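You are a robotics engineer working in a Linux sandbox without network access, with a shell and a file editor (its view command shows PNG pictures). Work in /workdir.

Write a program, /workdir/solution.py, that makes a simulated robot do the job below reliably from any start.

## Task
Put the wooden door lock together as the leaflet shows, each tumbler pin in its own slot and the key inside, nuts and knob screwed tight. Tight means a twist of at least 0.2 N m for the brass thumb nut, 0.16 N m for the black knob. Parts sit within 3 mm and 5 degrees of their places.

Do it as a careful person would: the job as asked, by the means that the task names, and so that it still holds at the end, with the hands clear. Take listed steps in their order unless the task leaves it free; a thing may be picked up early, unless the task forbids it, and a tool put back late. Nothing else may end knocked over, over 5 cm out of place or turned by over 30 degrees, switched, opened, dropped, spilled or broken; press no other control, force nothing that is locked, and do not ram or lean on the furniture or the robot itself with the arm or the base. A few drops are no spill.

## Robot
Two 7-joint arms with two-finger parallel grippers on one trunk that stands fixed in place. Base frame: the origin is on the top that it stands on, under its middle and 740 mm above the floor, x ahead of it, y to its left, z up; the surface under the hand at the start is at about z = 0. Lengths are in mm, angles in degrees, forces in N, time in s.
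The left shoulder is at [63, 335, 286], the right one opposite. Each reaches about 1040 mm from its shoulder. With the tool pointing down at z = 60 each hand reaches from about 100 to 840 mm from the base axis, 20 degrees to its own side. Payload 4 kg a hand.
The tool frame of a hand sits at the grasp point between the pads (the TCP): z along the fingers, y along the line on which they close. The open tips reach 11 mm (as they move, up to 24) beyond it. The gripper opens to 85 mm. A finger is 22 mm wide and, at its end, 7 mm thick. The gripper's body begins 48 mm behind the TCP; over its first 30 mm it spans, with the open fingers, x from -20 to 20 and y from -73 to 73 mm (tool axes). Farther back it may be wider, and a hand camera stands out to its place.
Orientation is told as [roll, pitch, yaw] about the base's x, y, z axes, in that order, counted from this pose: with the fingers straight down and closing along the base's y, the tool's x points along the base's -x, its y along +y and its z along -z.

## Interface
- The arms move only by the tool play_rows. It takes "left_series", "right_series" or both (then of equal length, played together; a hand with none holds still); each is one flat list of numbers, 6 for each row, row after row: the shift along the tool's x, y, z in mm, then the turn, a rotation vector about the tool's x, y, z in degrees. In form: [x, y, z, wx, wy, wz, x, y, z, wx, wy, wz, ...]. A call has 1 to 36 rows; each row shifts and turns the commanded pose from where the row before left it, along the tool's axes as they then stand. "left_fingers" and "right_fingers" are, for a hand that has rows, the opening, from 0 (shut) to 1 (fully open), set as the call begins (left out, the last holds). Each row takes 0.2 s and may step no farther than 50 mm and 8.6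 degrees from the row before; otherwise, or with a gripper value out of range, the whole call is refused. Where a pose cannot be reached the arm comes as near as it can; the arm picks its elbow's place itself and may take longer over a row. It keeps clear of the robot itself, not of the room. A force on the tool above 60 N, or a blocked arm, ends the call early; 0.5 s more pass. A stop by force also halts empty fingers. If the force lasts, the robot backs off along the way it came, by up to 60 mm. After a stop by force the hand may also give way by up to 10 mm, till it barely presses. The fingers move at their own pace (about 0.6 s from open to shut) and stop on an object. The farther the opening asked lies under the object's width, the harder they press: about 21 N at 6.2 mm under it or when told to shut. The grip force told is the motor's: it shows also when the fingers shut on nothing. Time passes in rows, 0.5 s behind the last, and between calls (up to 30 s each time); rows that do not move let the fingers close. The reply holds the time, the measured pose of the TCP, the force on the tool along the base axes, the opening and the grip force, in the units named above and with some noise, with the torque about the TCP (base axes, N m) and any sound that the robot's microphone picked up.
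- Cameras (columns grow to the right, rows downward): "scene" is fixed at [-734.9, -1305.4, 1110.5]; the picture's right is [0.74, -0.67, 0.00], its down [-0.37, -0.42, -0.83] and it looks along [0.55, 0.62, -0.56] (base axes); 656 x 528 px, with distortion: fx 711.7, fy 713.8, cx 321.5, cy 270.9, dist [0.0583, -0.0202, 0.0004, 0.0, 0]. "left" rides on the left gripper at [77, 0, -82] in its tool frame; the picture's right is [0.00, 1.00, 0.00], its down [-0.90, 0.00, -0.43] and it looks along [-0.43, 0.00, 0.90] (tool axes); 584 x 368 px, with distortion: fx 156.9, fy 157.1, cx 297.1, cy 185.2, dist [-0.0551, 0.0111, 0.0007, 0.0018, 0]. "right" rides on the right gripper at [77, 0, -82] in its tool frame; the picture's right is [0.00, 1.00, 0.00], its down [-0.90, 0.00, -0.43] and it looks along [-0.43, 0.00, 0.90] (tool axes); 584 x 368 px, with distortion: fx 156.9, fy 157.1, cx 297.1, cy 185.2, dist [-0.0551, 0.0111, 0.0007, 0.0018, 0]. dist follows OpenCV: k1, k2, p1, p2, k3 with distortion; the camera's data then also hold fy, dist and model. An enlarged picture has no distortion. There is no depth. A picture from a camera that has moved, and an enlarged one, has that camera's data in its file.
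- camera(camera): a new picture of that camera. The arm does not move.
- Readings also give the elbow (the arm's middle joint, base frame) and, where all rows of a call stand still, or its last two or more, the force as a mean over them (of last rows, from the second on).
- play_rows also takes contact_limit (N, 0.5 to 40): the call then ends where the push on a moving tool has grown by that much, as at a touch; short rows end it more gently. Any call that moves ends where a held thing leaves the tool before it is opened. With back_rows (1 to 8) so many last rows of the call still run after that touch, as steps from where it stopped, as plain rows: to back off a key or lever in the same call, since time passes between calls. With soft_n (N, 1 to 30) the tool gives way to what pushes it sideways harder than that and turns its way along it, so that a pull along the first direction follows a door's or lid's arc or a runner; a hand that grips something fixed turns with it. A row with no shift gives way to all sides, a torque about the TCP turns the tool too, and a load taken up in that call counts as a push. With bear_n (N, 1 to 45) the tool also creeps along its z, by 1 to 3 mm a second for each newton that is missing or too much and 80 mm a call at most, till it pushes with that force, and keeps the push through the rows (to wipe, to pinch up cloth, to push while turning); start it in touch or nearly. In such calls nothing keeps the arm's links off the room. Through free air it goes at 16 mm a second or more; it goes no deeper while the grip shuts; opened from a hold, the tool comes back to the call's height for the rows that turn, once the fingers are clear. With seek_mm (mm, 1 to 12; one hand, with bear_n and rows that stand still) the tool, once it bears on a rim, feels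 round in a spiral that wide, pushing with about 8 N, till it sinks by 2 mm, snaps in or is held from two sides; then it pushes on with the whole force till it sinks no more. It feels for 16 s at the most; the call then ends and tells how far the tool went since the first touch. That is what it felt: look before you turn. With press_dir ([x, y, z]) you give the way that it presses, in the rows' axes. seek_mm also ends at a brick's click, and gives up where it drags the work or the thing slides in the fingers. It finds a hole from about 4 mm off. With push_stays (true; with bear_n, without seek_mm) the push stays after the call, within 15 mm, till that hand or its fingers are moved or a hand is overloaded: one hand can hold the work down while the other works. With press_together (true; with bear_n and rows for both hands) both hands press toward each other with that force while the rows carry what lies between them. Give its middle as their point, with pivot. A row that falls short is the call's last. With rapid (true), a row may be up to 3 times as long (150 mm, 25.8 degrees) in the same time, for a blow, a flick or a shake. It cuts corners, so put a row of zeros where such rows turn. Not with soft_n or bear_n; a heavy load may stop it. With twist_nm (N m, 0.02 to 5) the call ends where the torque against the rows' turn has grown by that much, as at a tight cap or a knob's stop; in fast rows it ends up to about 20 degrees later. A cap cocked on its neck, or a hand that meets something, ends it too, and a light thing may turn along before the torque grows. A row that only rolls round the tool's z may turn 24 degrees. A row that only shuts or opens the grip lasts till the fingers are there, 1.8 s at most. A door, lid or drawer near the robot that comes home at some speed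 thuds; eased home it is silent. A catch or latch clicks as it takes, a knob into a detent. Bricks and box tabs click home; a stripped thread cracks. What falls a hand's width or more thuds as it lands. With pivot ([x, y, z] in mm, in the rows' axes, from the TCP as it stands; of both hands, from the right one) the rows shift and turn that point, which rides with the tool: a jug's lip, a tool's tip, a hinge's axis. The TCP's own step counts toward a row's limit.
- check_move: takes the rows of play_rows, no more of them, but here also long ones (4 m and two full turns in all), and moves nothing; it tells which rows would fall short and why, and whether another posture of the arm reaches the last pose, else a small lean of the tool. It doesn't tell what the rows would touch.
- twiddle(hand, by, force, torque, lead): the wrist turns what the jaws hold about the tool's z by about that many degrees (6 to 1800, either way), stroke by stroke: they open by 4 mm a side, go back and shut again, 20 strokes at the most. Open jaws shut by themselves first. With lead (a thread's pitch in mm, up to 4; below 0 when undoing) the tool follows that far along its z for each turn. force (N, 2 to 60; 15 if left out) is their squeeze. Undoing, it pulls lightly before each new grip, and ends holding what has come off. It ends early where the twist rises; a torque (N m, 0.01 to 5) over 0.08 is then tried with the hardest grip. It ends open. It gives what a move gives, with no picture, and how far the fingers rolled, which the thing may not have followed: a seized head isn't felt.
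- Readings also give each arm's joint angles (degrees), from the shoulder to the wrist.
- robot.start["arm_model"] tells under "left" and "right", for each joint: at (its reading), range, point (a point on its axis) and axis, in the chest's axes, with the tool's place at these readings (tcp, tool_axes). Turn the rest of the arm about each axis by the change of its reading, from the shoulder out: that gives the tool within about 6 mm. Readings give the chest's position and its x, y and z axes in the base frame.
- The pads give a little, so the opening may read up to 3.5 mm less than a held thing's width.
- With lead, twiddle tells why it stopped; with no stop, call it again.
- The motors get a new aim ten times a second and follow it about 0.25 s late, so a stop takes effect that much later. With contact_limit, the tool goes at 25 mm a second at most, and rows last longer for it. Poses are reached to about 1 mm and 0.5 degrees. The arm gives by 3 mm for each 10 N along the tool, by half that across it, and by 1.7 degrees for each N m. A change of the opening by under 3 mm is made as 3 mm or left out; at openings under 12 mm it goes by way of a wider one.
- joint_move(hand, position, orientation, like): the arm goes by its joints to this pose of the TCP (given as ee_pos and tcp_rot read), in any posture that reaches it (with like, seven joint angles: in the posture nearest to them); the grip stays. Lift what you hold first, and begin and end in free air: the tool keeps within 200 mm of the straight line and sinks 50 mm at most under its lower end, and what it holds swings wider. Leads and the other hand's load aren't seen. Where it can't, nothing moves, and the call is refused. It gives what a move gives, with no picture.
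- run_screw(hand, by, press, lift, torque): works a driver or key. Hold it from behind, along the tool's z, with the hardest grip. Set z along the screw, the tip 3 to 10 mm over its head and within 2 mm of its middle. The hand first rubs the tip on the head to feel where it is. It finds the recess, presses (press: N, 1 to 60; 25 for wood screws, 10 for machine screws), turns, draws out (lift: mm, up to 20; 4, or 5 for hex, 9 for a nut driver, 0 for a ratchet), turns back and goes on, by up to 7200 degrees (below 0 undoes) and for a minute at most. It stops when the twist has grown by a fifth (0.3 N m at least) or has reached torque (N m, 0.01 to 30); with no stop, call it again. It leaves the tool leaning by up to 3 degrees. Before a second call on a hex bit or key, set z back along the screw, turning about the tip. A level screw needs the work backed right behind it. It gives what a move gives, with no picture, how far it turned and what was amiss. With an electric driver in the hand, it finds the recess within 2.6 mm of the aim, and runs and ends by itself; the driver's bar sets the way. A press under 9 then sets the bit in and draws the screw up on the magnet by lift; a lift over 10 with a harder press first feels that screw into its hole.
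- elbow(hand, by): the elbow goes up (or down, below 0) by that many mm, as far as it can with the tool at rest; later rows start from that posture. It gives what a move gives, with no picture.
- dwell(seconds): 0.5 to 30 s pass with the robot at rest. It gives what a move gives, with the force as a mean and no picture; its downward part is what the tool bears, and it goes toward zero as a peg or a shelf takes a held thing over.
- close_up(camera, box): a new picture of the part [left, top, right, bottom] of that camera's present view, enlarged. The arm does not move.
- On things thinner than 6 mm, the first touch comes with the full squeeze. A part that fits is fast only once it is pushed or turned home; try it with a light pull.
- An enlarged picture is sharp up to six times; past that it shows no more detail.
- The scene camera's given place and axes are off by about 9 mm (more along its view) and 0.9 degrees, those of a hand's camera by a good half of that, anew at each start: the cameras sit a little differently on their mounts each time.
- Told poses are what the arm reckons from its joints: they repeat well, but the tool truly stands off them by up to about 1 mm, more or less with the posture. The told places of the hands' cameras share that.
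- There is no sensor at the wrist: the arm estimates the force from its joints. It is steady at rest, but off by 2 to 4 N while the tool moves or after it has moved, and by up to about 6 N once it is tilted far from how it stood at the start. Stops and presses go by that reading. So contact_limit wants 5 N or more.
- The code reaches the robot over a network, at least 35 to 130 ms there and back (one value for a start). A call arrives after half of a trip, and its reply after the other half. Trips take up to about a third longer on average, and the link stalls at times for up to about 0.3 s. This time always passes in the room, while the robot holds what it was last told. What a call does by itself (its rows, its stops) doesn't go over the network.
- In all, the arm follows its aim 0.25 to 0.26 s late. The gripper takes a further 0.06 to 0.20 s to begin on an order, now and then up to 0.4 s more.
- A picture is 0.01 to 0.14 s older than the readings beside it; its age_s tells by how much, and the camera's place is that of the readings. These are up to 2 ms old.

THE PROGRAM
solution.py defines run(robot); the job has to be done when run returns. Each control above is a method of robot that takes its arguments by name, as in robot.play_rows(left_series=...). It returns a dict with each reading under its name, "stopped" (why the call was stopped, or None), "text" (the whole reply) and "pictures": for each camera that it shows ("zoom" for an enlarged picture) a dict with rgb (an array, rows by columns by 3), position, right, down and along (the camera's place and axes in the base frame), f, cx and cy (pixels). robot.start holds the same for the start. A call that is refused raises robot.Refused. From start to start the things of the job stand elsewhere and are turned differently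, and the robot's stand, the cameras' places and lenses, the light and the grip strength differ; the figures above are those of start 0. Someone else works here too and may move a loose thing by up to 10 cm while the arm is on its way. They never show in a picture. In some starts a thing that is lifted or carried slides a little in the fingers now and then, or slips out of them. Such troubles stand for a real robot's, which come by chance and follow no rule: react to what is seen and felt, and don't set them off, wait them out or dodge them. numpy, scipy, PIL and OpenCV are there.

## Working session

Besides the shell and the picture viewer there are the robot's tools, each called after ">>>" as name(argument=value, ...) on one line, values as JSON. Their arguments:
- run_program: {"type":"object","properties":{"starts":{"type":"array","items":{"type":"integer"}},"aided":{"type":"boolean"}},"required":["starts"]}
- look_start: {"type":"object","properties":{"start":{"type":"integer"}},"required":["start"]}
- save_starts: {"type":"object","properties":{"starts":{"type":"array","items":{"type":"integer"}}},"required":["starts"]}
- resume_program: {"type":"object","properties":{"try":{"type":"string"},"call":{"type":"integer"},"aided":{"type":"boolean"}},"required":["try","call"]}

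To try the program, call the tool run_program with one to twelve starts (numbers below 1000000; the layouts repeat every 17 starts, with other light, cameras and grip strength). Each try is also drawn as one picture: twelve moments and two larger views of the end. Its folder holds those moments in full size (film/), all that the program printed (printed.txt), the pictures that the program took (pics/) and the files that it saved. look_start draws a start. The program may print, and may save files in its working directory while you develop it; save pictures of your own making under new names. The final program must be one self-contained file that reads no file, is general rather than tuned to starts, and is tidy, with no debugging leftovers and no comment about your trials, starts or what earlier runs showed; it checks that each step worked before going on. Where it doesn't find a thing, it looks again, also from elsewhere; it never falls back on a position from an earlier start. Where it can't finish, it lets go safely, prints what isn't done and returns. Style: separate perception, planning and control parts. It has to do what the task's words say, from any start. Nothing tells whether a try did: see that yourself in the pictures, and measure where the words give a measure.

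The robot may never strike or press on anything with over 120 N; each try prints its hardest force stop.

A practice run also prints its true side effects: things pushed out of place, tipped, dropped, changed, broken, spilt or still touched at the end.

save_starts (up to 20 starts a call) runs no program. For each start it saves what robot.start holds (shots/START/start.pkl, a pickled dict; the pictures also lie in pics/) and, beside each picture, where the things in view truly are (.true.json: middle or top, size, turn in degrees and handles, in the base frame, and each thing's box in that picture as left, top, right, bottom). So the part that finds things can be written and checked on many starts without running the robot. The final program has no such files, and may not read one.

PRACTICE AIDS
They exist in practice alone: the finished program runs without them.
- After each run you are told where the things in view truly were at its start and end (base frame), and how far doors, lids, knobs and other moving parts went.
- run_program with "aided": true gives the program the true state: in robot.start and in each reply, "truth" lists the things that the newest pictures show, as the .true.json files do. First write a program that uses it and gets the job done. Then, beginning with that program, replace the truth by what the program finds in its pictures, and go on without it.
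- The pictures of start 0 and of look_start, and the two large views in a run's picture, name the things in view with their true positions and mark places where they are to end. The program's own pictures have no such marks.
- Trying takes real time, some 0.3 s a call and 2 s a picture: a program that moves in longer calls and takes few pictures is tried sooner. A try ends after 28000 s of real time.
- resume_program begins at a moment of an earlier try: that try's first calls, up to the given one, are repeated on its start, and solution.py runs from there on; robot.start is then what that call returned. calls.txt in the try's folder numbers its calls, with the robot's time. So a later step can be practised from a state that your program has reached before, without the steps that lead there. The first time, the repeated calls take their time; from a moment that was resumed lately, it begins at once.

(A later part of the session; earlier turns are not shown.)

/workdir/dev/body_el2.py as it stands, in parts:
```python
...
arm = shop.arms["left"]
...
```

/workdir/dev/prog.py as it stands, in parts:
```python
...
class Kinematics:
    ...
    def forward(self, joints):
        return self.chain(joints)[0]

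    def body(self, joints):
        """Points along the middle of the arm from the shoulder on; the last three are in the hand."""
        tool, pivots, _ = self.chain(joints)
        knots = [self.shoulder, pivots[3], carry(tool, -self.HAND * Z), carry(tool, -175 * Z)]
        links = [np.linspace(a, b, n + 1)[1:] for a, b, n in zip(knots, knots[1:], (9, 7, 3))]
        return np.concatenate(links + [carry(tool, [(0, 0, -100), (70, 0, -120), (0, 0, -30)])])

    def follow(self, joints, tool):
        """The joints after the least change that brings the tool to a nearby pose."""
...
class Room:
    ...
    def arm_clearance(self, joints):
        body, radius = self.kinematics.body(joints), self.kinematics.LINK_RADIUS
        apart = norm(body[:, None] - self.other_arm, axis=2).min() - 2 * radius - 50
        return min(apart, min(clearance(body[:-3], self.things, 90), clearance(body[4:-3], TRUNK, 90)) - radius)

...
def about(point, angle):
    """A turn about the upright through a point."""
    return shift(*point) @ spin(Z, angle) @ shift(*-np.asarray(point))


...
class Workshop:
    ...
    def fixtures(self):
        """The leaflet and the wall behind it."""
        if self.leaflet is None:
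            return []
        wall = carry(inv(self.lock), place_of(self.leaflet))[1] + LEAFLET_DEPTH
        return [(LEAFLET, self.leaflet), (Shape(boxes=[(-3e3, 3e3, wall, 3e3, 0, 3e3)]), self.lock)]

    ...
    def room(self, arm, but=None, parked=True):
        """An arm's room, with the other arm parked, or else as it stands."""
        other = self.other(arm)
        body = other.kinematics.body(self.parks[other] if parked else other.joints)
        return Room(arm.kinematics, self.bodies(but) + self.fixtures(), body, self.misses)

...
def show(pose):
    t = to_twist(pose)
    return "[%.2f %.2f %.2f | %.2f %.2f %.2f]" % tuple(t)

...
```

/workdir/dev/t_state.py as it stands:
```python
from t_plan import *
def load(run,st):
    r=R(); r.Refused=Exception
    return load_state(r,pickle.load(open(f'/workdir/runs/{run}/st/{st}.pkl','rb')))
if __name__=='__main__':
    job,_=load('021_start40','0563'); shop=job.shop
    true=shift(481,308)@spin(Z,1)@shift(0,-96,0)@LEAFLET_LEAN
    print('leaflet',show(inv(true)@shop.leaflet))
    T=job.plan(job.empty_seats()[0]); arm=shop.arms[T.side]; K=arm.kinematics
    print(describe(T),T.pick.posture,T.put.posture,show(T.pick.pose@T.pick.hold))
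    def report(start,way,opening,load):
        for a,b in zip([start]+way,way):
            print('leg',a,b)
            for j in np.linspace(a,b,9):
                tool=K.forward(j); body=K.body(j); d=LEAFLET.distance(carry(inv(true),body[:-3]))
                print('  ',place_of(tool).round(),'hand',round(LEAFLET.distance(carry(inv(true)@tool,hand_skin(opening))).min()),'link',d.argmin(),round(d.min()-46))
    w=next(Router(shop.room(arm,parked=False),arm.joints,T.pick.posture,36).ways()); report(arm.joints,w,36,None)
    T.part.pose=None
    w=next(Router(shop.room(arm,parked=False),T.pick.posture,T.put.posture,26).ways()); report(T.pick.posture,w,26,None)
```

```bash
cd /workdir/dev && cat > t_sw.py <<'EOF'
from t_state import *
job,_=load('038_start107','0859'); shop=job.shop; arm=shop.arms['left']; K=arm.kinematics; room=shop.room(arm)
print('wall', show(shop.leaflet), shop.fixtures()[1][0].boxes)
def run(j,point,angles):
    j=np.array(j,float); tool=K.forward(j)
    for a in angles:
        for _ in range(2):
            tool=about(point,-a/2)@tool; j2=K.follow(j,tool); step=np.abs(j2-j).max(); j=j2
        print('   ',a,j.round(),'step',step.round(),'clear',round(room.arm_clearance(j)))
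for j,p in (([41,46,-2,67,1,68,-2],(502,-64,150)),):
    print(j); run(j,p,[24]*5)
for j,p in (([42,31,-1,98,3,26,-4],(502,-64,170)),([44,29,2,109,5,8,-7],(502,-64,170)),([34,12,-1,130,10,13,-15],(400,100,170)),([37,11,0,140,-33,-7,27],(400,100,170))):
    print(j); run(j,p,(24,24,-24,-24,-24,-24,24,24,24,24))
print(room.arm_clearance(np.array([-38,39,-75,130,55,17,-4.])), K.body(np.array([-38,39,-75,130,55,17,-4.]))[8])
EOF
OMP_NUM_THREADS=1 python t_sw.py
```

```text
wall [554.11 215.77 0.00 | 61.99 -1.40 -2.33] [[[-3000.    3000.  ]
  [  425.25  3000.  ]
  [    0.    3000.  ]]]
[41, 46, -2, 67, 1, 68, -2]
    24 [38. 46. -8. 67.  6. 68. 19.] step 11.0 clear 44
    24 [ 35.  46. -13.  67.  11.  68.  40.] step 11.0 clear 44
    24 [ 33.  47. -19.  68.  15.  69.  61.] step 11.0 clear 44
    24 [ 30.  48. -24.  67.  20.  69.  82.] step 11.0 clear 44
    24 [ 27.  49. -30.  67.  25.  70. 104.] step 11.0 clear 44
[42, 31, -1, 98, 3, 26, -4]
    24 [ 22.  34. -21.  95.   1.  30.  26.] step 15.0 clear 44
    24 [ 10.  41. -35.  88.   4.  41.  51.] step 12.0 clear 44
    -24 [ 22.  34. -22.  95.   2.  30.  26.] step 13.0 clear 44
    -24 [42. 31. -1. 98.  3. 26. -4.] step 16.0 clear 44
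    -24 [ 61.  34.  18.  95.   5.  31. -34.] step 14.0 clear 44
    -24 [ 71.  40.  31.  86.   2.  44. -57.] step 11.0 clear 44
    24 [ 61.  34.  19.  95.   4.  31. -33.] step 13.0 clear 44
    24 [42. 31. -1. 98.  2. 26. -4.] step 15.0 clear 44
    24 [ 22.  34. -21.  95.   1.  30.  27.] step 15.0 clear 44
    24 [ 11.  41. -35.  88.   3.  41.  52.] step 12.0 clear 44
[44, 29, 2, 109, 5, 8, -7]
    24 [ 10.  36. -34. 105.  12.  14.  20.] step 16.0 clear 44
    24 [ -5.  49. -54.  94.  18.  32.  44.] step 12.0 clear 12
    -24 [  9.  36. -35. 105.  15.  14.  18.] step 14.0 clear 44
    -24 [ 43.  29.   1. 109.   9.   8. -11.] step 20.0 clear 44
    -24 [ 75.  34.  34. 105.   2.  17. -36.] step 14.0 clear 44
    -24 [ 86.  45.  49.  93.  -4.  35. -57.] step 10.0 clear 44
    24 [ 75.  34.  34. 105.   0.  17. -34.] step 12.0 clear 44
    24 [ 44.  29.   2. 109.   5.   8.  -7.] step 19.0 clear 44
    24 [ 10.  36. -34. 105.  12.  14.  20.] step 16.0 clear 44
    24 [ -5.  49. -54.  94.  18.  32.  44.] step 12.0 clear 11
[34, 12, -1, 130, 10, 13, -15]
    24 [ -4.  17. -35. 127.  -5.  16.  31.] step 20.0 clear 30
    24 [-20.  26. -49. 120.  -2.  27.  55.] step 10.0 clear -22
    -24 [ -4.  17. -35. 127.  -6.  16.  31.] step 14.0 clear 30
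    -24 [ 36.  12.   2. 130.   7.  13. -12.] step 25.0 clear 44
    -24 [ 70.  15.  30. 128.  21.  20. -55.] step 19.0 clear 44
    -24 [ 81.  21.  40. 121.  17.  32. -78.] step 10.0 clear 44
    24 [ 70.  15.  31. 128.  21.  20. -55.] step 13.0 clear 44
    24 [ 37.  12.   2. 130.   6.  13. -11.] step 25.0 clear 44
    24 [ -1.  16. -31. 127. -10.  16.  35.] step 20.0 clear 36
    24 [-17.  24. -45. 120.  -7.  27.  60.] step 11.0 clear -11
[37, 11, 0, 140, -33, -7, 27]
    24 [-23.  21. -53. 136.  15.  -0.  15.] step 24.0 clear -20
    24 [-39.  40. -73. 126.  29.  20.  31.] step 11.0 clear -132
    -24 [-23.  21. -54. 136.  19.  -0.  11.] step 12.0 clear -21
    -24 [ 46.  11.  10. 140. -17.  -6.  11.] step 43.0 clear 44
    -24 [107.  29.  75. 136. -59.  10.  20.] step 29.0 clear 44
    -24 [113.  57.  95. 125. -53.  41. -12.] step 17.0 clear -37
    24 [110.  31.  80. 136. -66.  13.  28.] step 22.0 clear 44
    24 [ 37.  10.  -0. 140. -33.  -7.  27.] step 44.0 clear 44
    24 [-23.  21. -53. 136.  16.  -0.  14.] step 24.0 clear -20
    24 [-39.  40. -73. 126.  29.  20.  31.] step 11.0 clear -133
-123.18168352148143 [258.67 498.06 616.71]
```

```bash
cd /workdir && grep -n "TRUNK\|LEAFLET" src/a_models.py src/b_perception.py; sed -n '/^def find_leaflet/,/^def /p;/^def sight_leaflet/,/^def /p' src/b_perception.py
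```

```text
src/a_models.py:360:LEAFLET = Shape(boxes=[(-212, 212, 0, 299, -150, 1)])
src/a_models.py:361:LEAFLET_LEAN = spin(X, 62)
src/a_models.py:362:LEAFLET_DEPTH = 205.0
src/a_models.py:365:TRUNK = [(Shape(boxes=[(-112, 78, -33, 33, 85, 120)],
src/b_perception.py:649:        face = lock @ spin(Z, yaw) @ LEAFLET_LEAN
src/b_perception.py:663:    seen = fit(SHEET, guess, pictures, (30, 30, 2, 1, 0.3, 10), (14, 8, 4, 2, 1), frame=guess @ inv(LEAFLET_LEAN))
src/b_perception.py:664:    return levelled(seen.pose) @ LEAFLET_LEAN if seen.support > LIKELY else guess
def find_leaflet(pictures, lock):
    """The pose of the leaflet's face: a pale sheet that stands behind the lock. None if there is none."""
    rim = [(x, 0, 0, 1) for x in spaced(-200, 200, 25)]
    rim += [(210 * side, y, -side, 0) for side in (1, -1) for y in spaced(10, 160, 15)]
    rim = np.array(rim, float)
    pairs = np.stack([np.c_[rim[:, :2] + way * 7 * rim[:, 2:], np.zeros(len(rim))] for way in (1, -1)])
    places = grid(np.arange(-400, 401, 8.0), np.arange(130, 420, 6.0), [0.0]) @ lock[:3, :3].T
    best, best_score = None, 0.2 * len(rim)
    for yaw in range(-14, 15, 2):
        face = lock @ spin(Z, yaw) @ LEAFLET_LEAN
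        score = np.zeros(len(places))
        for picture in pictures:
            pixels = picture.project(places[:, None] + carry(face, pairs.reshape(-1, 3)))
            inside, outside = np.split(sample(picture.tone.min(2), pixels), 2, axis=1)
            framed = np.logical_and(*np.split(((pixels > 0) & (pixels < picture.lens.size)).all(2), 2, axis=1))
            score += (framed * np.clip((inside - outside) / 40, -1, 1)).sum(1) / len(pictures)
        if score.max() > best_score:
            best, best_score = shift(*places[score.argmax()]) @ face, score.max()
    return best


def sight_leaflet(guess, pictures):
def sight_leaflet(guess, pictures):
    """The leaflet's face more exactly, near a guessed pose."""
    seen = fit(SHEET, guess, pictures, (30, 30, 2, 1, 0.3, 10), (14, 8, 4, 2, 1), frame=guess @ inv(LEAFLET_LEAN))
    return levelled(seen.pose) @ LEAFLET_LEAN if seen.support > LIKELY else guess


def solve_mount(camera, views):
```

```bash
cd /workdir && grep -h "blocked" runs/03[0-8]*/log.txt | sed -E 's/^ *[0-9.]+ #[0-9]+ +//; s/row [0-9]+/row N/; s/\[.*//' | sort | uniq -c | sort -rn | head -20; grep -c "blocked" runs/03[0-8]*/log.txt | grep -v ":0"; grep -h "play " runs/03[7-8]*/log.txt | sed -E 's/^ *[0-9.]+ #[0-9]+ +//; s/[0-9]+(\.[0-9]+)?/N/g; s/\[.*//' | sort | uniq -c | sort -rn | head -20
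```

```text
      5 play left stopped in row N (left hand): the arm was blocked (upper arm on something outside); the commanded pose is now the measured one 
runs/038_start107/log.txt:5
    606 play right None 
    376 play left None 
    152 play right stopped in row N (right hand): the torque grew by the amount asked; the commanded pose is now the measured one 
    151 play left stopped in row N (left hand): the torque grew by the amount asked; the commanded pose is now the measured one 
    105 play right stopped in row N (right hand): the force on the tool changed by as much as was asked; the commanded pose now lies on the row's line, as far along as the tool got 
     92 play left stopped in row N (left hand): the force on the tool changed by as much as was asked; the commanded pose now lies on the row's line, as far along as the tool got 
      8 play left stopped in row N (left hand): the held thing left the tool; the commanded pose is now the measured one 
      5 play left stopped in row N (left hand): the arm was blocked (upper arm on something outside); the commanded pose is now the measured one 
      3 play right stopped in row N (right hand): the held thing left the tool; the commanded pose is now the measured one 
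```

```bash
cd /workdir && cat runs/038_start115/printed.txt; grep -v "kept\|play\|felt" runs/038_start115/log.txt | sed -n '/PLAN nut/,$p' | cut -c1-170 | head -230
```

```text
Trying again: the left arm was stopped: stopped (left hand): the held thing left the tool; the commanded pose is now the measured one.
Trying again: the left arm was stopped: stopped in row 5 (left hand): the held thing left the tool; the commanded pose is now the measured one.
Trying again: the left arm was stopped: stopped in row 5 (left hand): the held thing left the tool; the commanded pose is now the measured one.
The nut is tight: 0.30 N m.
Trying again: the nut turns without getting tight.
Trying again: the nut turns without getting tight.
The nut is tight: 0.28 N m.
The nut is tight: 0.25 N m.
The nut is tight: 0.30 N m.
Trying again: the nut turns without getting tight.
The nut is tight: 0.28 N m.
Trying again: the left arm was stopped: stopped in row 5 (left hand): the held thing left the tool; the commanded pose is now the measured one.
Trying again: the left arm was stopped: stopped in row 3 (left hand): the held thing left the tool; the commanded pose is now the measured one.
The nut is tight: 0.25 N m.
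The nut is tight: 0.32 N m.
The knob is tight: 0.26 N m.
The knob is tight: 0.22 N m.
The lock is together.
  501.0 #302 PLAN nut right  tilt 0.0 (0, 0, np.float64(35.5), [120, 120]) 18.16 45.5
  524.3 #305 resting nut [-0.71 -1.58 -0.09 | -0.01 -0.00 -0.02] 0.98
  528.0 #308 resting nut [-0.02 -0.10 -0.08 | -0.02 0.01 -0.04] 1.0
  529.4 #309 gripped 24.3 22.5
  531.1 #311 held nut [-0.06 0.17 -0.04 | -0.00 -0.00 0.00] 1.0 24.3
  532.6 #313 held nut [-0.02 0.01 -0.05 | -0.00 -0.03 0.00] 1.0 24.0
  532.6 #314 lockfit [-0.22 -1.35 1.04 | -0.04 -0.02 -0.01] 0.94
  532.6 #314 off [-0.53 0.88 30.91 | -0.10 -0.09 -0.10]
  534.1 #316 held nut [0.03 0.02 -0.04 | 0.00 -0.02 -0.00] 1.0 24.0
  534.1 #317 lockfit [-0.28 -1.07 1.00 | -0.07 -0.00 0.02] 0.95
  534.1 #317 off [0.08 -0.32 15.69 | -0.07 -0.10 -0.12]
  538.5 #320 down True [0.58 -0.04 5.39 | -0.07 -0.10 -0.12] [0.4, 0.5, 1.5]
  538.5 #321 held nut [-0.10 -0.02 -0.02 | -0.01 0.01 0.00] 1.0 24.0
  538.5 #321 seated [0.68 -0.06 5.41 | -0.06 -0.09 -0.12]
  540.0 #322 stroke 16 True 5.37
  582.4 #368 GAUGE 0.040 nut 5.37  peak 0.102
  591.1 #373 stroke 241 False 4.57
  602.1 #378 stroke 240 False 3.9
  613.1 #383 stroke 241 False 3.23
  615.6 #385   home_in [0.19 0.09 1.58 | -0.10 0.10 0.10]
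  625.9 #389 stroke 241 False 2.56
  637.2 #394 stroke 241 False 1.89
  648.3 #399 stroke 241 False 1.23
  651.0 #401   home_in [0.38 -0.61 1.27 | -0.10 -0.10 0.50]
  660.3 #405 stroke 240 False 0.56
  671.5 #410 stroke 240 False -0.11
  688.8 #426 GAUGE 0.034 nut -0.11  peak 0.093
  698.7 #431 stroke 240 False -0.91
  701.2 #433   home_in [2.69 0.20 3.35 | 0.10 0.30 0.10]
  718.1 #448 GAUGE 0.149 nut -0.91  peak 0.316
  721.4 #450   home_in [2.85 0.32 -2.85 | -0.20 0.30 -0.25]
  735.2 #465 GAUGE 0.176 nut -0.91  peak 0.311
  750.3 #481 GAUGE 0.157 nut -0.91  peak 0.264
  754.8 #486 CHECK nut [0.16 2.39 1.35 | -0.04 0.01 0.00] 1.0
  754.8 #486 PLAN nut left  tilt 0.01 (0, 0, np.float64(35.5), [120, 120]) 34.4 35.5
  765.5 #491 resting nut [0.96 0.17 -0.82 | 0.00 -0.02 0.34] 0.94
  768.8 #494 resting nut [-0.06 0.14 -0.53 | -0.03 0.01 0.07] 0.96
  770.2 #495 gripped 25.9 22.9
  771.7 #496 stroke 24 True 1.39
  815.1 #542 GAUGE 0.071 nut 1.39  peak 0.187
  820.9 #547 stroke 7 True 1.23
  835.1 #563 GAUGE 0.068 nut 1.23  peak 0.256
  841.4 #568 stroke 52 True 0.96
  857.3 #584 GAUGE 0.096 nut 0.96  peak 0.265
  864.7 #589 stroke 55 True 0.67
  880.2 #605 GAUGE 0.125 nut 0.67  peak 0.225
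  896.4 #621 GAUGE 0.105 nut 0.67  peak 0.212
  902.8 #626 stroke 13 True 0.5
  917.9 #642 GAUGE 0.081 nut 0.5  peak 0.277
  924.8 #647 stroke 13 True 0.33
  940.3 #663 GAUGE 0.121 nut 0.33  peak 0.272
  956.6 #679 GAUGE 0.121 nut 0.33  peak 0.255
  972.9 #695 GAUGE 0.077 nut 0.33  peak 0.257
  980.9 #700 stroke 62 True 0.03
  996.5 #716 GAUGE 0.075 nut 0.03  peak 0.207
 1003.6 #721 stroke 17 True -0.15
 1018.6 #737 GAUGE 0.112 nut -0.15  peak 0.285
 1034.7 #753 GAUGE 0.026 nut -0.15  peak 0.215
 1041.0 #758 stroke 12 True -0.32
 1056.3 #774 GAUGE 0.082 nut -0.32  peak 0.220
 1069.5 #779 stroke 239 False -1.12
 1087.7 #795 GAUGE 0.122 nut -1.12  peak 0.337
 1104.4 #811 GAUGE 0.109 nut -1.12  peak 0.294
 1111.8 #816 stroke 20 True -1.31
 1127.1 #832 GAUGE 0.126 nut -1.31  peak 0.249
 1143.9 #848 GAUGE 0.097 nut -1.31  peak 0.282
 1150.9 #853 stroke 21 True -1.5
 1165.8 #869 GAUGE 0.132 nut -1.5  peak 0.340
 1182.0 #885 GAUGE 0.148 nut -1.5  peak 0.290
 1198.1 #901 GAUGE 0.096 nut -1.5  peak 0.255
 1204.8 #906 stroke 21 True -1.69
 1220.0 #922 GAUGE 0.089 nut -1.69  peak 0.195
 1226.8 #927 stroke 18 True -1.87
 1241.8 #943 GAUGE 0.105 nut -1.87  peak 0.227
 1251.8 #948 stroke 154 True -2.43
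 1268.6 #964 GAUGE 0.103 nut -2.43  peak 0.298
 1279.4 #969 stroke 240 False -3.23
 1297.6 #985 GAUGE 0.136 nut -3.23  peak 0.341
 1297.6 #985 SETBACK Setback('the nut turns without getting tight') [403.50 -101.90 86.50 | -174.73 -42.11 0.26] 25.6
 1307.5 #991 resting nut [-0.03 0.15 -0.19 | 0.02 0.00 0.05] 0.98
 1307.5 #991 HUNT nut [403.93 -101.52 69.27 | 0.02 0.00 0.05] 0.98 []
 1307.5 #991 PLAN nut left  tilt 0.01 (0, 0, np.float64(35.5), [120, 120]) 33.82 35.5
 1310.7 #994 resting nut [-0.18 0.30 -0.30 | -0.01 0.00 0.02] 0.98
 1314.0 #997 resting nut [-0.04 -0.45 -0.13 | -0.03 -0.00 -0.04] 0.95
 1315.4 #998 gripped 25.6 22.8
 1317.1 #999 stroke 33 True 0.87
 1360.1 #1045 GAUGE 0.105 nut 0.87  peak 0.243
 1366.0 #1050 stroke 20 True 0.68
 1380.5 #1066 GAUGE 0.075 nut 0.68  peak 0.235
 1386.4 #1071 stroke 24 True 0.48
 1401.2 #1087 GAUGE 0.104 nut 0.48  peak 0.225
 1403.2 #1089   home_in [0.86 0.03 -1.04 | 0.00 0.10 -0.24]
 1407.9 #1093 stroke 20 True 0.29
 1422.7 #1109 GAUGE 0.134 nut 0.29  peak 0.285
 1437.2 #1125 GAUGE 0.092 nut 0.29  peak 0.224
 1444.2 #1130 stroke 65 True -0.02
 1460.5 #1146 GAUGE 0.074 nut -0.02  peak 0.218
 1467.1 #1151 stroke 26 True -0.23
 1482.2 #1167 GAUGE 0.104 nut -0.23  peak 0.280
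 1489.2 #1172 stroke 22 True -0.42
 1504.4 #1188 GAUGE 0.096 nut -0.42  peak 0.244
 1511.5 #1193 stroke 25 True -0.62
 1527.0 #1209 GAUGE 0.100 nut -0.62  peak 0.289
 1534.0 #1214 stroke 25 True -0.83
 1549.2 #1230 GAUGE 0.110 nut -0.83  peak 0.216
 1565.6 #1246 GAUGE 0.109 nut -0.83  peak 0.271
 1572.5 #1251 stroke 23 True -1.02
 1586.9 #1267 GAUGE 0.105 nut -1.02  peak 0.217
 1593.0 #1272 stroke 23 True -1.22
 1607.5 #1288 GAUGE 0.121 nut -1.22  peak 0.286
 1623.0 #1304 GAUGE 0.053 nut -1.22  peak 0.134
 1629.3 #1309 stroke 24 True -1.42
 1643.8 #1325 GAUGE 0.067 nut -1.42  peak 0.187
 1649.8 #1330 stroke 24 True -1.62
 1665.1 #1346 GAUGE 0.085 nut -1.62  peak 0.244
 1672.0 #1351 stroke 24 True -1.82
 1686.3 #1367 GAUGE 0.081 nut -1.82  peak 0.271
 1691.8 #1372 stroke 8 True -1.98
 1706.5 #1388 GAUGE 0.104 nut -1.98  peak 0.216
 1712.9 #1393 stroke 24 True -2.18
 1728.2 #1409 GAUGE 0.082 nut -2.18  peak 0.250
 1735.0 #1414 stroke 25 True -2.38
 1750.2 #1430 GAUGE 0.118 nut -2.38  peak 0.222
 1766.5 #1446 GAUGE 0.107 nut -2.38  peak 0.251
 1773.0 #1451 stroke 33 True -2.6
 1788.0 #1467 GAUGE 0.099 nut -2.6  peak 0.221
 1799.0 #1472 stroke 240 False -3.4
 1817.7 #1488 GAUGE 0.128 nut -3.4  peak 0.315
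 1817.7 #1488 SETBACK Setback('the nut turns without getting tight') [404.50 -101.50 86.50 | -174.71 -42.91 -0.61] 25.9
 1827.4 #1494 resting nut [0.08 -0.38 -0.11 | -0.00 0.02 0.01] 0.98
 1827.4 #1494 HUNT nut [403.83 -101.60 68.86 | -0.00 0.02 0.01] 0.98 []
 1827.4 #1494 PLAN nut left  tilt 0.01 (0, 0, np.float64(35.5), [120, 120]) 34.67 35.5
 1832.9 #1497 resting nut [0.06 0.32 -0.23 | 0.00 0.00 0.06] 1.0
 1836.3 #1500 resting nut [-0.35 0.01 -0.16 | 0.00 -0.00 0.07] 0.96
 1837.7 #1501 gripped 25.9 23.0
 1840.1 #1502 stroke 73 True 0.42
 1884.2 #1548 GAUGE 0.136 nut 0.42  peak 0.260
 1898.9 #1564 GAUGE 0.089 nut 0.42  peak 0.223
 1904.8 #1569 stroke 17 True 0.24
 1919.3 #1585 GAUGE 0.098 nut 0.24  peak 0.263
 1925.1 #1590 stroke 22 True 0.05
 1940.1 #1606 GAUGE 0.109 nut 0.05  peak 0.295
 1947.3 #1611 stroke 19 True -0.14
 1962.0 #1627 GAUGE 0.092 nut -0.14  peak 0.236
 1968.7 #1632 stroke 14 True -0.31
 1983.6 #1648 GAUGE 0.110 nut -0.31  peak 0.283
 1990.2 #1653 stroke 21 True -0.5
 2004.6 #1669 GAUGE 0.116 nut -0.5  peak 0.276
 2020.4 #1685 GAUGE 0.113 nut -0.5  peak 0.208
 2037.0 #1701 GAUGE 0.167 nut -0.5  peak 0.355
 2042.3 #1706 CHECK nut [0.50 0.08 0.79 | -0.01 0.01 -0.00] 1.0
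 2042.3 #1706 PLAN nut left  tilt 12.0 (12, 0, np.float64(35.5), [120, 120]) 21.63 45.5
 2042.3 #1706   way 4
 2059.9 #1712 resting nut [-0.23 -2.09 0.04 | -0.01 0.01 -0.00] 1.0
 2063.6 #1715 resting nut [-0.06 0.01 0.06 | 0.01 0.03 0.05] 0.98
 2065.5 #1716 gripped 24.0 22.6
 2067.2 #1718 held nut [-0.74 0.39 1.83 | 0.01 -0.32 0.01] 1.0 24.0
 2070.3 #1721 held nut [-0.02 -0.02 0.04 | 0.01 0.01 0.00] 1.0 24.0
 2070.3 #1722 lockfit [-0.04 -1.70 0.22 | 0.04 -0.02 0.05] 0.89
 2070.3 #1722 off [-0.39 -1.51 30.86 | 0.02 0.16 -0.06]
 2071.9 #1724 held nut [-0.05 0.01 0.03 | 0.01 0.00 0.00] 1.0 24.0
 2071.9 #1725 lockfit [-0.31 -1.60 -0.13 | 0.01 -0.02 0.04] 0.9
 2071.9 #1725 off [0.06 0.09 15.15 | -0.02 0.07 -0.05]
 2075.2 #1727 down True [-0.46 -0.10 7.96 | -0.02 0.17 -0.05] [0.1, 1.6, 1.0]
 2075.2 #1728 held nut [0.02 0.00 0.07 | 0.00 0.01 0.00] 1.0 24.0
 2075.2 #1728 seated [-0.50 -0.09 7.89 | -0.02 0.19 -0.05]
 2079.0 #1729 stroke 120 False 7.56
 2081.7 #1731   home_in [-0.02 -0.21 -1.33 | 0.07 -0.10 0.13]
 2096.8 #1735 stroke 240 False 6.89
 2113.2 #1740 stroke 240 False 6.22
 2115.7 #1742   home_in [0.97 1.15 -0.75 | -0.04 -0.20 0.20]
 2130.7 #1746 stroke 240 False 5.56
 2133.2 #1748   home_in [0.97 0.85 -0.61 | 0.27 0.10 0.14]
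 2148.2 #1752 stroke 240 False 4.89
 2165.1 #1757 stroke 240 False 4.22
 2167.6 #1759   home_in [1.30 2.14 -1.50 | -0.01 0.30 0.51]
 2182.8 #1763 stroke 240 False 3.55
 2185.4 #1765   home_in [0.81 1.56 0.07 | -0.30 -0.10 0.02]
 2196.6 #1769 stroke 43 True 3.43
 2239.9 #1815 GAUGE 0.009 nut 3.43  peak 0.071
 2242.4 #1817   home_in [-1.11 -0.98 -0.19 | -0.10 -0.10 0.02]
 2252.8 #1821 stroke 240 False 2.63
 2255.5 #1823   home_in [1.11 0.30 -1.01 | 0.06 -0.40 0.22]
 2270.5 #1827 stroke 240 False 1.96
 2273.0 #1829   home_in [0.21 1.04 -0.77 | -0.33 0.20 0.12]
 2287.7 #1833 stroke 178 True 1.47
 2306.7 #1849 GAUGE 0.163 nut 1.47  peak 0.213
 2322.8 #1865 GAUGE 0.179 nut 1.47  peak 0.200
 2325.3 #1867   home_in [-0.96 -1.09 -1.21 | 0.11 0.10 -0.50]
 2339.2 #1882 GAUGE 0.168 nut 1.47  peak 0.251
 2355.5 #1898 GAUGE 0.172 nut 1.47  peak 0.247
 2357.6 #1900   home_in [-0.55 -0.38 1.43 | -0.18 0.30 0.38]
 2372.0 #1915 GAUGE 0.159 nut 1.47  peak 0.242
 2387.9 #1931 GAUGE 0.207 nut 1.47  peak 0.317
 2392.5 #1936 CHECK nut [0.23 -0.27 0.61 | -0.00 0.00 -0.00] 0.96
 2392.5 #1936 PLAN nut right  tilt 0.0 (0, 0, np.float64(35.5), [120, 120]) 18.29 45.5
 2408.3 #1941 resting nut [-0.28 -1.13 0.04 | -0.01 0.01 -0.00] 0.95
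 2411.9 #1944 resting nut [-0.33 -0.16 0.20 | -0.01 0.01 0.02] 1.0
 2413.9 #1945 gripped 25.6 23.0
 2415.5 #1947 held nut [0.08 0.20 0.02 | 0.01 0.01 -0.00] 1.0 25.6
 2417.1 #1949 held nut [0.02 0.04 -0.00 | 0.01 0.01 -0.00] 1.0 25.6
 2417.1 #1950 lockfit [-0.07 -0.45 1.14 | -0.00 0.09 0.01] 0.96
 2417.1 #1950 off [-0.34 -0.28 30.37 | -0.13 -0.12 -0.02]
 2418.4 #1952 held nut [-0.01 0.01 0.01 | 0.00 0.01 0.00] 1.0 25.6
 2418.4 #1953 lockfit [-0.06 -1.01 0.30 | -0.01 0.04 0.03] 0.83
 2418.4 #1953 off [0.08 0.79 15.84 | -0.08 0.02 0.07]
 2421.5 #1955 down True [-0.01 0.10 6.64 | -0.08 0.02 0.07] [-0.5, 1.0, 1.8]
 2421.5 #1956 held nut [-0.05 -0.01 0.01 | 0.00 0.01 0.00] 1.0 25.6
 2421.5 #1956 seated [0.04 0.09 6.63 | -0.08 0.02 0.07]
 2425.7 #1957 stroke 120 False 6.29
 2437.3 #1962 stroke 240 False 5.63
 2448.6 #1967 stroke 240 False 4.96
 2451.1 #1969   home_in [2.07 0.67 2.79 | -0.00 0.40 0.00]
 2460.6 #1973 stroke 240 False 4.29
 2463.5 #1975   home_in [-2.83 0.14 -2.18 | 0.20 -0.30 0.00]
 2471.1 #1979 stroke 58 True 4.13
 2512.3 #2025 GAUGE -0.009 nut 4.13  peak 0.026
 2520.9 #2030 stroke 240 False 3.33
 2533.0 #2035 stroke 240 False 2.66
 2545.4 #2040 stroke 240 False 1.99
 2547.8 #2042   home_in [-0.23 0.56 1.42 | -0.00 0.10 0.20]
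 2557.6 #2046 stroke 240 False 1.33
 2568.7 #2051 stroke 240 False 0.66
 2570.8 #2053   home_in [0.57 -0.69 0.99 | 0.10 -0.00 -0.50]
 2580.2 #2057 stroke 157 True 0.22
 2596.0 #2073 GAUGE 0.057 nut 0.22  peak 0.127
 2602.1 #2078 stroke 42 True -0.03
 2617.3 #2094 GAUGE 0.146 nut -0.03  peak 0.203
 2632.6 #2110 GAUGE 0.115 nut -0.03  peak 0.208
 2647.3 #2126 GAUGE 0.107 nut -0.03  peak 0.138
```

```bash
cd /workdir/dev && cat t_g2.py; head -c 1500 ../runs/038_start115/calls.txt; grep -n "felt" ../runs/038_start115/log.txt | sed -n '3,16p' | cut -c1-200; grep -l twiddle ../runs/*/calls.txt | head
```

```text
import sys,glob
for f in sorted(glob.glob(f'/workdir/runs/{sys.argv[1]}*/log.txt')):
    print('==',f.split('/')[-2]); row=[]; grip=0
    for l in open(f):
        w=l.split()
        if 'gripped' in l: grip=w[-1]
        if 'GAUGE' in l: row.append(f"{w[3]}/{w[-1]}/y{w[8] if len(w)>9 else '?'}/h{w[5]}")
        if 'CHECK nut' in l or 'CHECK knob' in l: print(' ',w[3],grip,len(row),' '.join(row[-5:]),'dz',w[6]); row=[]
1 0.1 s camera
2 0.3 s camera
3 8.8 s close_up
4 11.8 s close_up
5 21.6 s joint_move
6 23.9 s joint_move
7 24.0 s close_up
8 31.9 s joint_move
9 32.0 s close_up
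10 40.5 s joint_move
11 40.6 s close_up
12 48.6 s joint_move
13 48.7 s close_up
14 55.1 s joint_move
15 60.2 s joint_move
16 60.4 s close_up
17 68.2 s joint_move
18 68.3 s close_up
19 76.8 s joint_move
20 76.9 s close_up
21 84.9 s joint_move
22 85.1 s close_up
23 90.2 s joint_move
24 90.3 s close_up
25 93.3 s joint_move
26 93.4 s close_up
27 95.6 s joint_move
28 97.5 s joint_move
29 97.7 s close_up
30 100.7 s joint_move
31 100.8 s close_up
32 103.4 s joint_move
33 103.6 s close_up
34 106.4 s joint_move
35 106.6 s close_up
36 109.0 s joint_move
37 111.0 s joint_move
38 111.1 s close_up
39 114.0 s joint_move
40 114.1 s close_up
41 149.3 s joint_move
42 150.6 s play_rows
43 150.7 s close_up
44 151.8 s play_rows
45 154.2 s play_rows
46 154.3 s close_up
47 156.2 s play_rows
48 157.8 s play_rows
49 157.9 s close_up
50 159.3 s joint_move
51 160.1 s play_rows
52 161.4 s play_rows
53 162.8 s play_rows
54 163.9 s play_rows
55 165.4 s joint_move
56 166.6 s play_rows
57 166.8 s close_up
58 166.9 s close_up
59 167.0 s close_up
60 167.2 s close_up
61 181.0 s close_up
62 181.2 s close_up
63 183.0 s joint_move
64 184.2 s play_rows
65 184.3 s close_up
66 185.4 s play_rows
67 187.9 s play_rows
68 188.0 s close_up
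69 189.3 s play_rows
70 190.7 s play_rows
71 191.5 s play_rows
72 192.9 s play_rows
73 194.4 s play_rows
74 195.4 s play_row302:  582.4 #368    felt -0.010 sd 0.065 [-0.16  0.01 -0.05 -0.08  0.07  0.03  0.03  0.07  0.03 -0.06  0.   -0.03] 22.9 0.0
322:  688.8 #426    felt -0.016 sd 0.076 [-0.09  0.07 -0.02  0.03 -0.17 -0.06  0.09  0.07  0.05 -0.03 -0.03 -0.09] 23.2 0.0
327:  718.1 #448    felt 0.099 sd 0.152 [ 0.02 -0.02 -0.08  0.03 -0.17  0.18 -0.01  0.18  0.31  0.32  0.25  0.17] 22.6 0.0
330:  735.2 #465    felt 0.126 sd 0.142 [ 0.2   0.23 -0.05  0.08  0.08 -0.09 -0.08  0.1   0.16  0.32  0.2   0.36] 23.1 0.0
332:  750.3 #481    felt 0.107 sd 0.160 [ 0.34  0.13  0.26  0.12  0.04 -0.2  -0.13 -0.1   0.18  0.24  0.2   0.18] 22.9 0.0
344:  786.8 #511    felt 0.043 sd 0.111 [ 0.1   0.16  0.14  0.06  0.17  0.09  0.11  0.11 -0.15 -0.12 -0.04 -0.11] 0.1 0.0
345:  800.6 #526    felt -0.003 sd 0.055 [-0.05 -0.02  0.    0.07  0.01  0.06 -0.14  0.05 -0.02 -0.03  0.01  0.03] 0.1 0.0
346:  815.1 #542    felt 0.092 sd 0.109 [ 0.11  0.23  0.17  0.31  0.12  0.11  0.06  0.08  0.07 -0.02 -0.04 -0.1 ] 22.5 0.0
350:  835.1 #563    felt 0.088 sd 0.173 [ 0.05  0.23  0.35  0.34  0.19  0.12  0.06  0.09  0.02  0.05 -0.22 -0.22] 23.1 0.0
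354:  857.3 #584    felt 0.116 sd 0.162 [ 0.12  0.33  0.42  0.2   0.19  0.23  0.07  0.05  0.09 -0.1  -0.13 -0.07] 22.6 0.0
358:  880.2 #605    felt 0.145 sd 0.156 [-0.19  0.21  0.39  0.16  0.15  0.28  0.39  0.09  0.1   0.08  0.09 -0.01] 22.8 0.0
360:  896.4 #621    felt 0.125 sd 0.155 [-0.1   0.21  0.13  0.4   0.19  0.13  0.19  0.26  0.13 -0.09  0.2  -0.15] 23.1 0.0
364:  917.9 #642    felt 0.101 sd 0.181 [-0.17  0.19  0.49  0.18  0.31  0.21  0.12  0.05 -0.09  0.04 -0.12  0.01] 22.8 0.0
368:  940.3 #663    felt 0.141 sd 0.142 [-0.02  0.12  0.41  0.28  0.27  0.21  0.16  0.23 -0.04  0.1   0.06 -0.09] 22.5 0.0
../runs/010_start0/calls.txt
../runs/011_start0/calls.txt
../runs/019_start34/calls.txt
```

```bash
cd /workdir/dev && cat > t_g3.py <<'EOF'
import sys,glob,numpy as np
free=[];tight=[];counts=[]
for f in sorted(sum((glob.glob(f'/workdir/runs/{p}*/log.txt') for p in sys.argv[1:]),[])):
    row=[];again=False;last=None
    for l in open(f):
        w=l.split()
        if ' PLAN ' in l: row=[]; again = 'o' if False else None; kind=w[3]; seated=False
        if ' seated ' in l: seated=True
        if 'GAUGE' in l: row.append((float(w[3]),float(w[-1]),float(w[5]),f.split('/')[-2],w[1],kind))
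        if ('CHECK nut' in l or 'CHECK knob' in l or 'without getting' in l) and row:
            first=next((i for i,r in enumerate(row) if r[0]>0.11),len(row))
            if seated:
                h=row[min(first,len(row)-1)][2]
                free+=[r for r in row[:first] if r[2]>h+0.7]
                tight+=row[first+1:]
            else: tight+=row
            counts.append((len(row),f.split('/')[-2],kind,w[6]))
            row=[]
for name,S in (('free',free),('tight',tight)):
    a=np.array([r[:2] for r in S]); print(name,len(a))
    for lab,v in (('mean',a[:,0]),('peak',a[:,1]),('sum',a.sum(1))):
        print('  ',lab,np.percentile(v,[0,1,5,25,50,75,95,99,100]).round(3))
print(sorted(free,key=lambda r:-r[0]-r[1])[:8]); print(sorted(tight,key=lambda r:r[0]+r[1])[:12])
print(sorted(counts)[::-1][:20], len(counts))
EOF
python t_g3.py 034 035 037 038; sed -n '/^class Thread\|^Thread/,+6p' ../src/a_models.py; grep -n "Thread(" ../src/a_models.py
```

```text
free 164
   mean [-0.169 -0.062 -0.044  0.001  0.021  0.05   0.09   0.102  0.109]
   peak [-0.137 -0.015 -0.001  0.043  0.074  0.115  0.159  0.215  0.222]
   sum [-0.306 -0.069 -0.044  0.045  0.095  0.17   0.236  0.309  0.322]
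tight 413
   mean [-0.025  0.053  0.08   0.125  0.196  0.262  0.351  0.408  0.442]
   peak [0.034 0.14  0.191 0.251 0.337 0.43  0.542 0.627 0.799]
   sum [0.009 0.228 0.281 0.389 0.531 0.693 0.881 0.973 1.068]
[(0.109, 0.213, 4.92, '038_start114', '#323', 'nut'), (0.091, 0.222, 2.87, '038_start105', '#1447', 'knob'), (0.087, 0.219, 4.13, '038_start112', '#1190', 'knob'), (0.102, 0.182, 5.37, '038_start105', '#513', 'nut'), (0.099, 0.179, 0.54, '034_start68', '#341', 'nut'), (0.08, 0.198, 5.4, '038_start109', '#501', 'nut'), (0.092, 0.178, 3.43, '034_start76', '#1108', 'knob'), (0.088, 0.159, 4.26, '037_start93', '#931', 'nut')]
[(-0.025, 0.034, 3.08, '038_start107', '#1550', 'knob'), (0.034, 0.047, 2.9, '038_start107', '#1572', 'knob'), (0.02, 0.084, 3.98, '038_start107', '#1517', 'knob'), (0.053, 0.134, -1.22, '038_start115', '#1304', 'nut'), (0.061, 0.166, 0.66, '038_start115', '#2388', 'nut'), (0.078, 0.154, -0.96, '038_start115', '#2168', 'nut'), (0.076, 0.158, 0.72, '037_start101', '#961', 'nut'), (0.071, 0.165, -1.86, '038_start115', '#2658', 'nut'), (0.026, 0.215, -0.15, '038_start115', '#753', 'nut'), (0.107, 0.138, -0.03, '038_start115', '#2126', 'nut'), (0.054, 0.192, -0.24, '038_start115', '#2473', 'nut'), (0.082, 0.171, -0.69, '038_start105', '#1089', 'nut')]
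[(24, '038_start115', 'nut', 'without'), (23, '038_start115', 'nut', 'without'), (22, '038_start115', 'nut', 'without'), (18, '035_start73', 'nut', '0.71'), (17, '038_start105', 'nut', '0.40'), (14, '038_start107', 'knob', '-0.47'), (13, '034_start73', 'nut', '0.48'), (12, '038_start115', 'nut', '1.82'), (10, '038_start107', 'nut', '0.82'), (10, '034_start68', 'nut', '0.09'), (9, '038_start115', 'nut', '0.79'), (9, '038_start107', 'nut', '0.53'), (9, '037_start96', 'nut', '0.21'), (9, '034_start38', 'nut', '-0.46'), (8, '038_start105', 'knob', '0.46'), (8, '037_start102', 'nut', '0.32'), (8, '037_start102', 'nut', '-0.50'), (8, '034_start76', 'nut', '0.18'), (7, '038_start115', 'nut', '0.61'), (7, '038_start112', 'knob', '0.75')] 148
Thread = namedtuple("Thread", "pitch twist")

ROUND = tuple(range(0, 360, 15))
UPRIGHT = np.eye(4)


def rests_of(shape, *rolls):
355:         *(Seat(KINDS["nut"], shift(x, y, 61), 72.5, Thread(1.0, 0.2), 6) for x, y in STUDS),
356:         Seat(KINDS["knob"], shift(145, -30, 46.6), 58.5, Thread(1.0, 0.16), 7)]
```

```bash
cd /workdir && grep -n twiddle runs/019_start34/calls.txt runs/01[01]_start0/calls.txt | head -20; ls runs/019_start34; head -c 3000 runs/019_start34/printed.txt; head -c 3000 runs/019_start34/log.txt; grep -h "gripped" runs/03[78]*/log.txt | awk '{print int($NF)}' | sort -n | uniq -c | tr '\n' ' '
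```

```text
runs/019_start34/calls.txt:330:330 520.5 s twiddle
runs/019_start34/calls.txt:332:332 531.9 s twiddle
runs/019_start34/calls.txt:334:334 543.2 s twiddle
runs/019_start34/calls.txt:336:336 554.6 s twiddle
runs/019_start34/calls.txt:338:338 562.8 s twiddle
runs/019_start34/calls.txt:340:340 578.3 s twiddle
runs/019_start34/calls.txt:342:342 593.8 s twiddle
runs/019_start34/calls.txt:349:349 640.4 s twiddle
runs/019_start34/calls.txt:351:351 653.3 s twiddle
runs/019_start34/calls.txt:353:353 664.8 s twiddle
runs/019_start34/calls.txt:355:355 676.2 s twiddle
runs/019_start34/calls.txt:357:357 687.5 s twiddle
runs/019_start34/calls.txt:359:359 699.0 s twiddle
runs/019_start34/calls.txt:361:361 729.5 s twiddle
runs/010_start0/calls.txt:15:15 83.2 s twiddle
runs/010_start0/calls.txt:18:18 141.8 s twiddle
runs/010_start0/calls.txt:21:21 208.6 s twiddle
runs/010_start0/calls.txt:24:24 219.8 s twiddle
runs/011_start0/calls.txt:15:15 83.2 s twiddle
runs/011_start0/calls.txt:18:18 141.8 s twiddle
calls.txt
film
film.png
log.txt
pics
printed.txt
solution.py
as left [(-9.0, 69.0)] None None None
blind fast [(-18.0, 69.0)]  -92.8 24.8
blind fast [(-18.0, 69.0)]  -92.7 24.8
undone [(-18.0, 69.0)]  26.8 25.9
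twiddle None [(-18.0, 69.0)] kes slip, at about 0.55 N m -48.5 38.1
    ['fingers rolled: 18.0', 'strokes: 3', 'stopped: it turns too hard, or the strokes slip, at about 0.55 N m']
twiddle 0.1 [(-18.0, 69.0)]  the torque asked for -48.1 37.6
    ['fingers rolled: 0.0', 'strokes: 2', 'stopped: the twist at the wrist rose to the torque asked for']
twiddle 0.15 [(-18.0, 69.0)]  the torque asked for -46.9 37.6
    ['fingers rolled: 0.0', 'strokes: 2', 'stopped: the twist at the wrist rose to the torque asked for']
twiddle 0.2 [(-18.0, 69.0)]  the torque asked for -46.4 37.6
    ['fingers rolled: 1.0', 'strokes: 2', 'stopped: the twist at the wrist rose to the torque asked for']
twiddle 0.25 [(-30.0, 69.0)]  -136.5 37.6
    ['fingers rolled: 90.0', 'strokes: 2']
twiddle 0.3 [(-30.0, 69.0)]  128.4 37.1
    ['fingers rolled: 90.0', 'strokes: 3']
twiddle 0.4 [(-30.0, 69.0)]  36.5 36.0
    ['fingers rolled: 90.0', 'strokes: 3']
undone [(-16.0, 69.0)]  96.5 24.0
twiddle None [(-17.0, 69.0)]  77.7 38.7
    ['fingers rolled: 89.0', 'strokes: 5']
twiddle 0.1 [(-17.0, 69.0)]  the torque asked for 50.6 39.2
    ['fingers rolled: 22.0', 'strokes: 2', 'stopped: the twist at the wrist rose to the torque asked for']
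twiddle 0.15 [(-17.0, 69.0)]  the torque asked for 48.6 36.0
    ['fingers rolled: 1.0', 'strokes: 2', 'stopped: the twist at the wrist rose to the torque asked for']
twiddle 0.2 [(-17.0, 69.0)]  the torque asked for 49.8 36.0
    ['fingers rolled: 0.0', 'strokes: 2', 'stopped: the twist at the wrist rose to the torque asked for']
twiddle 0.25 [(-17.0, 69.0)]  the torque asked for 47.9 36.0
    ['fingers rolled: 2.0', 'strokes: 2', 'stopped: the twist at the wrist rose to the torque asked for']
twiddle 0.3 [(-17.0, 69.0)]  the torque asked for 47.6 36.0
    ['fingers rolled: 0.0', 'strokes: 2', 'stopped: the twist at the wrist rose to the torque asked for']
twiddle 0.4 [(-19.0, 69.0)]  19.8 36.5
    ['fingers rolled: 90.0', 'strokes: 4']
     10 20       4 21      29 22      34 23       7 24      18 25       7 26      31 31      15 32      11 33       4 34      20 35       9 36       1 37      28 38      16 39      24 40      47 41      21 42 
```

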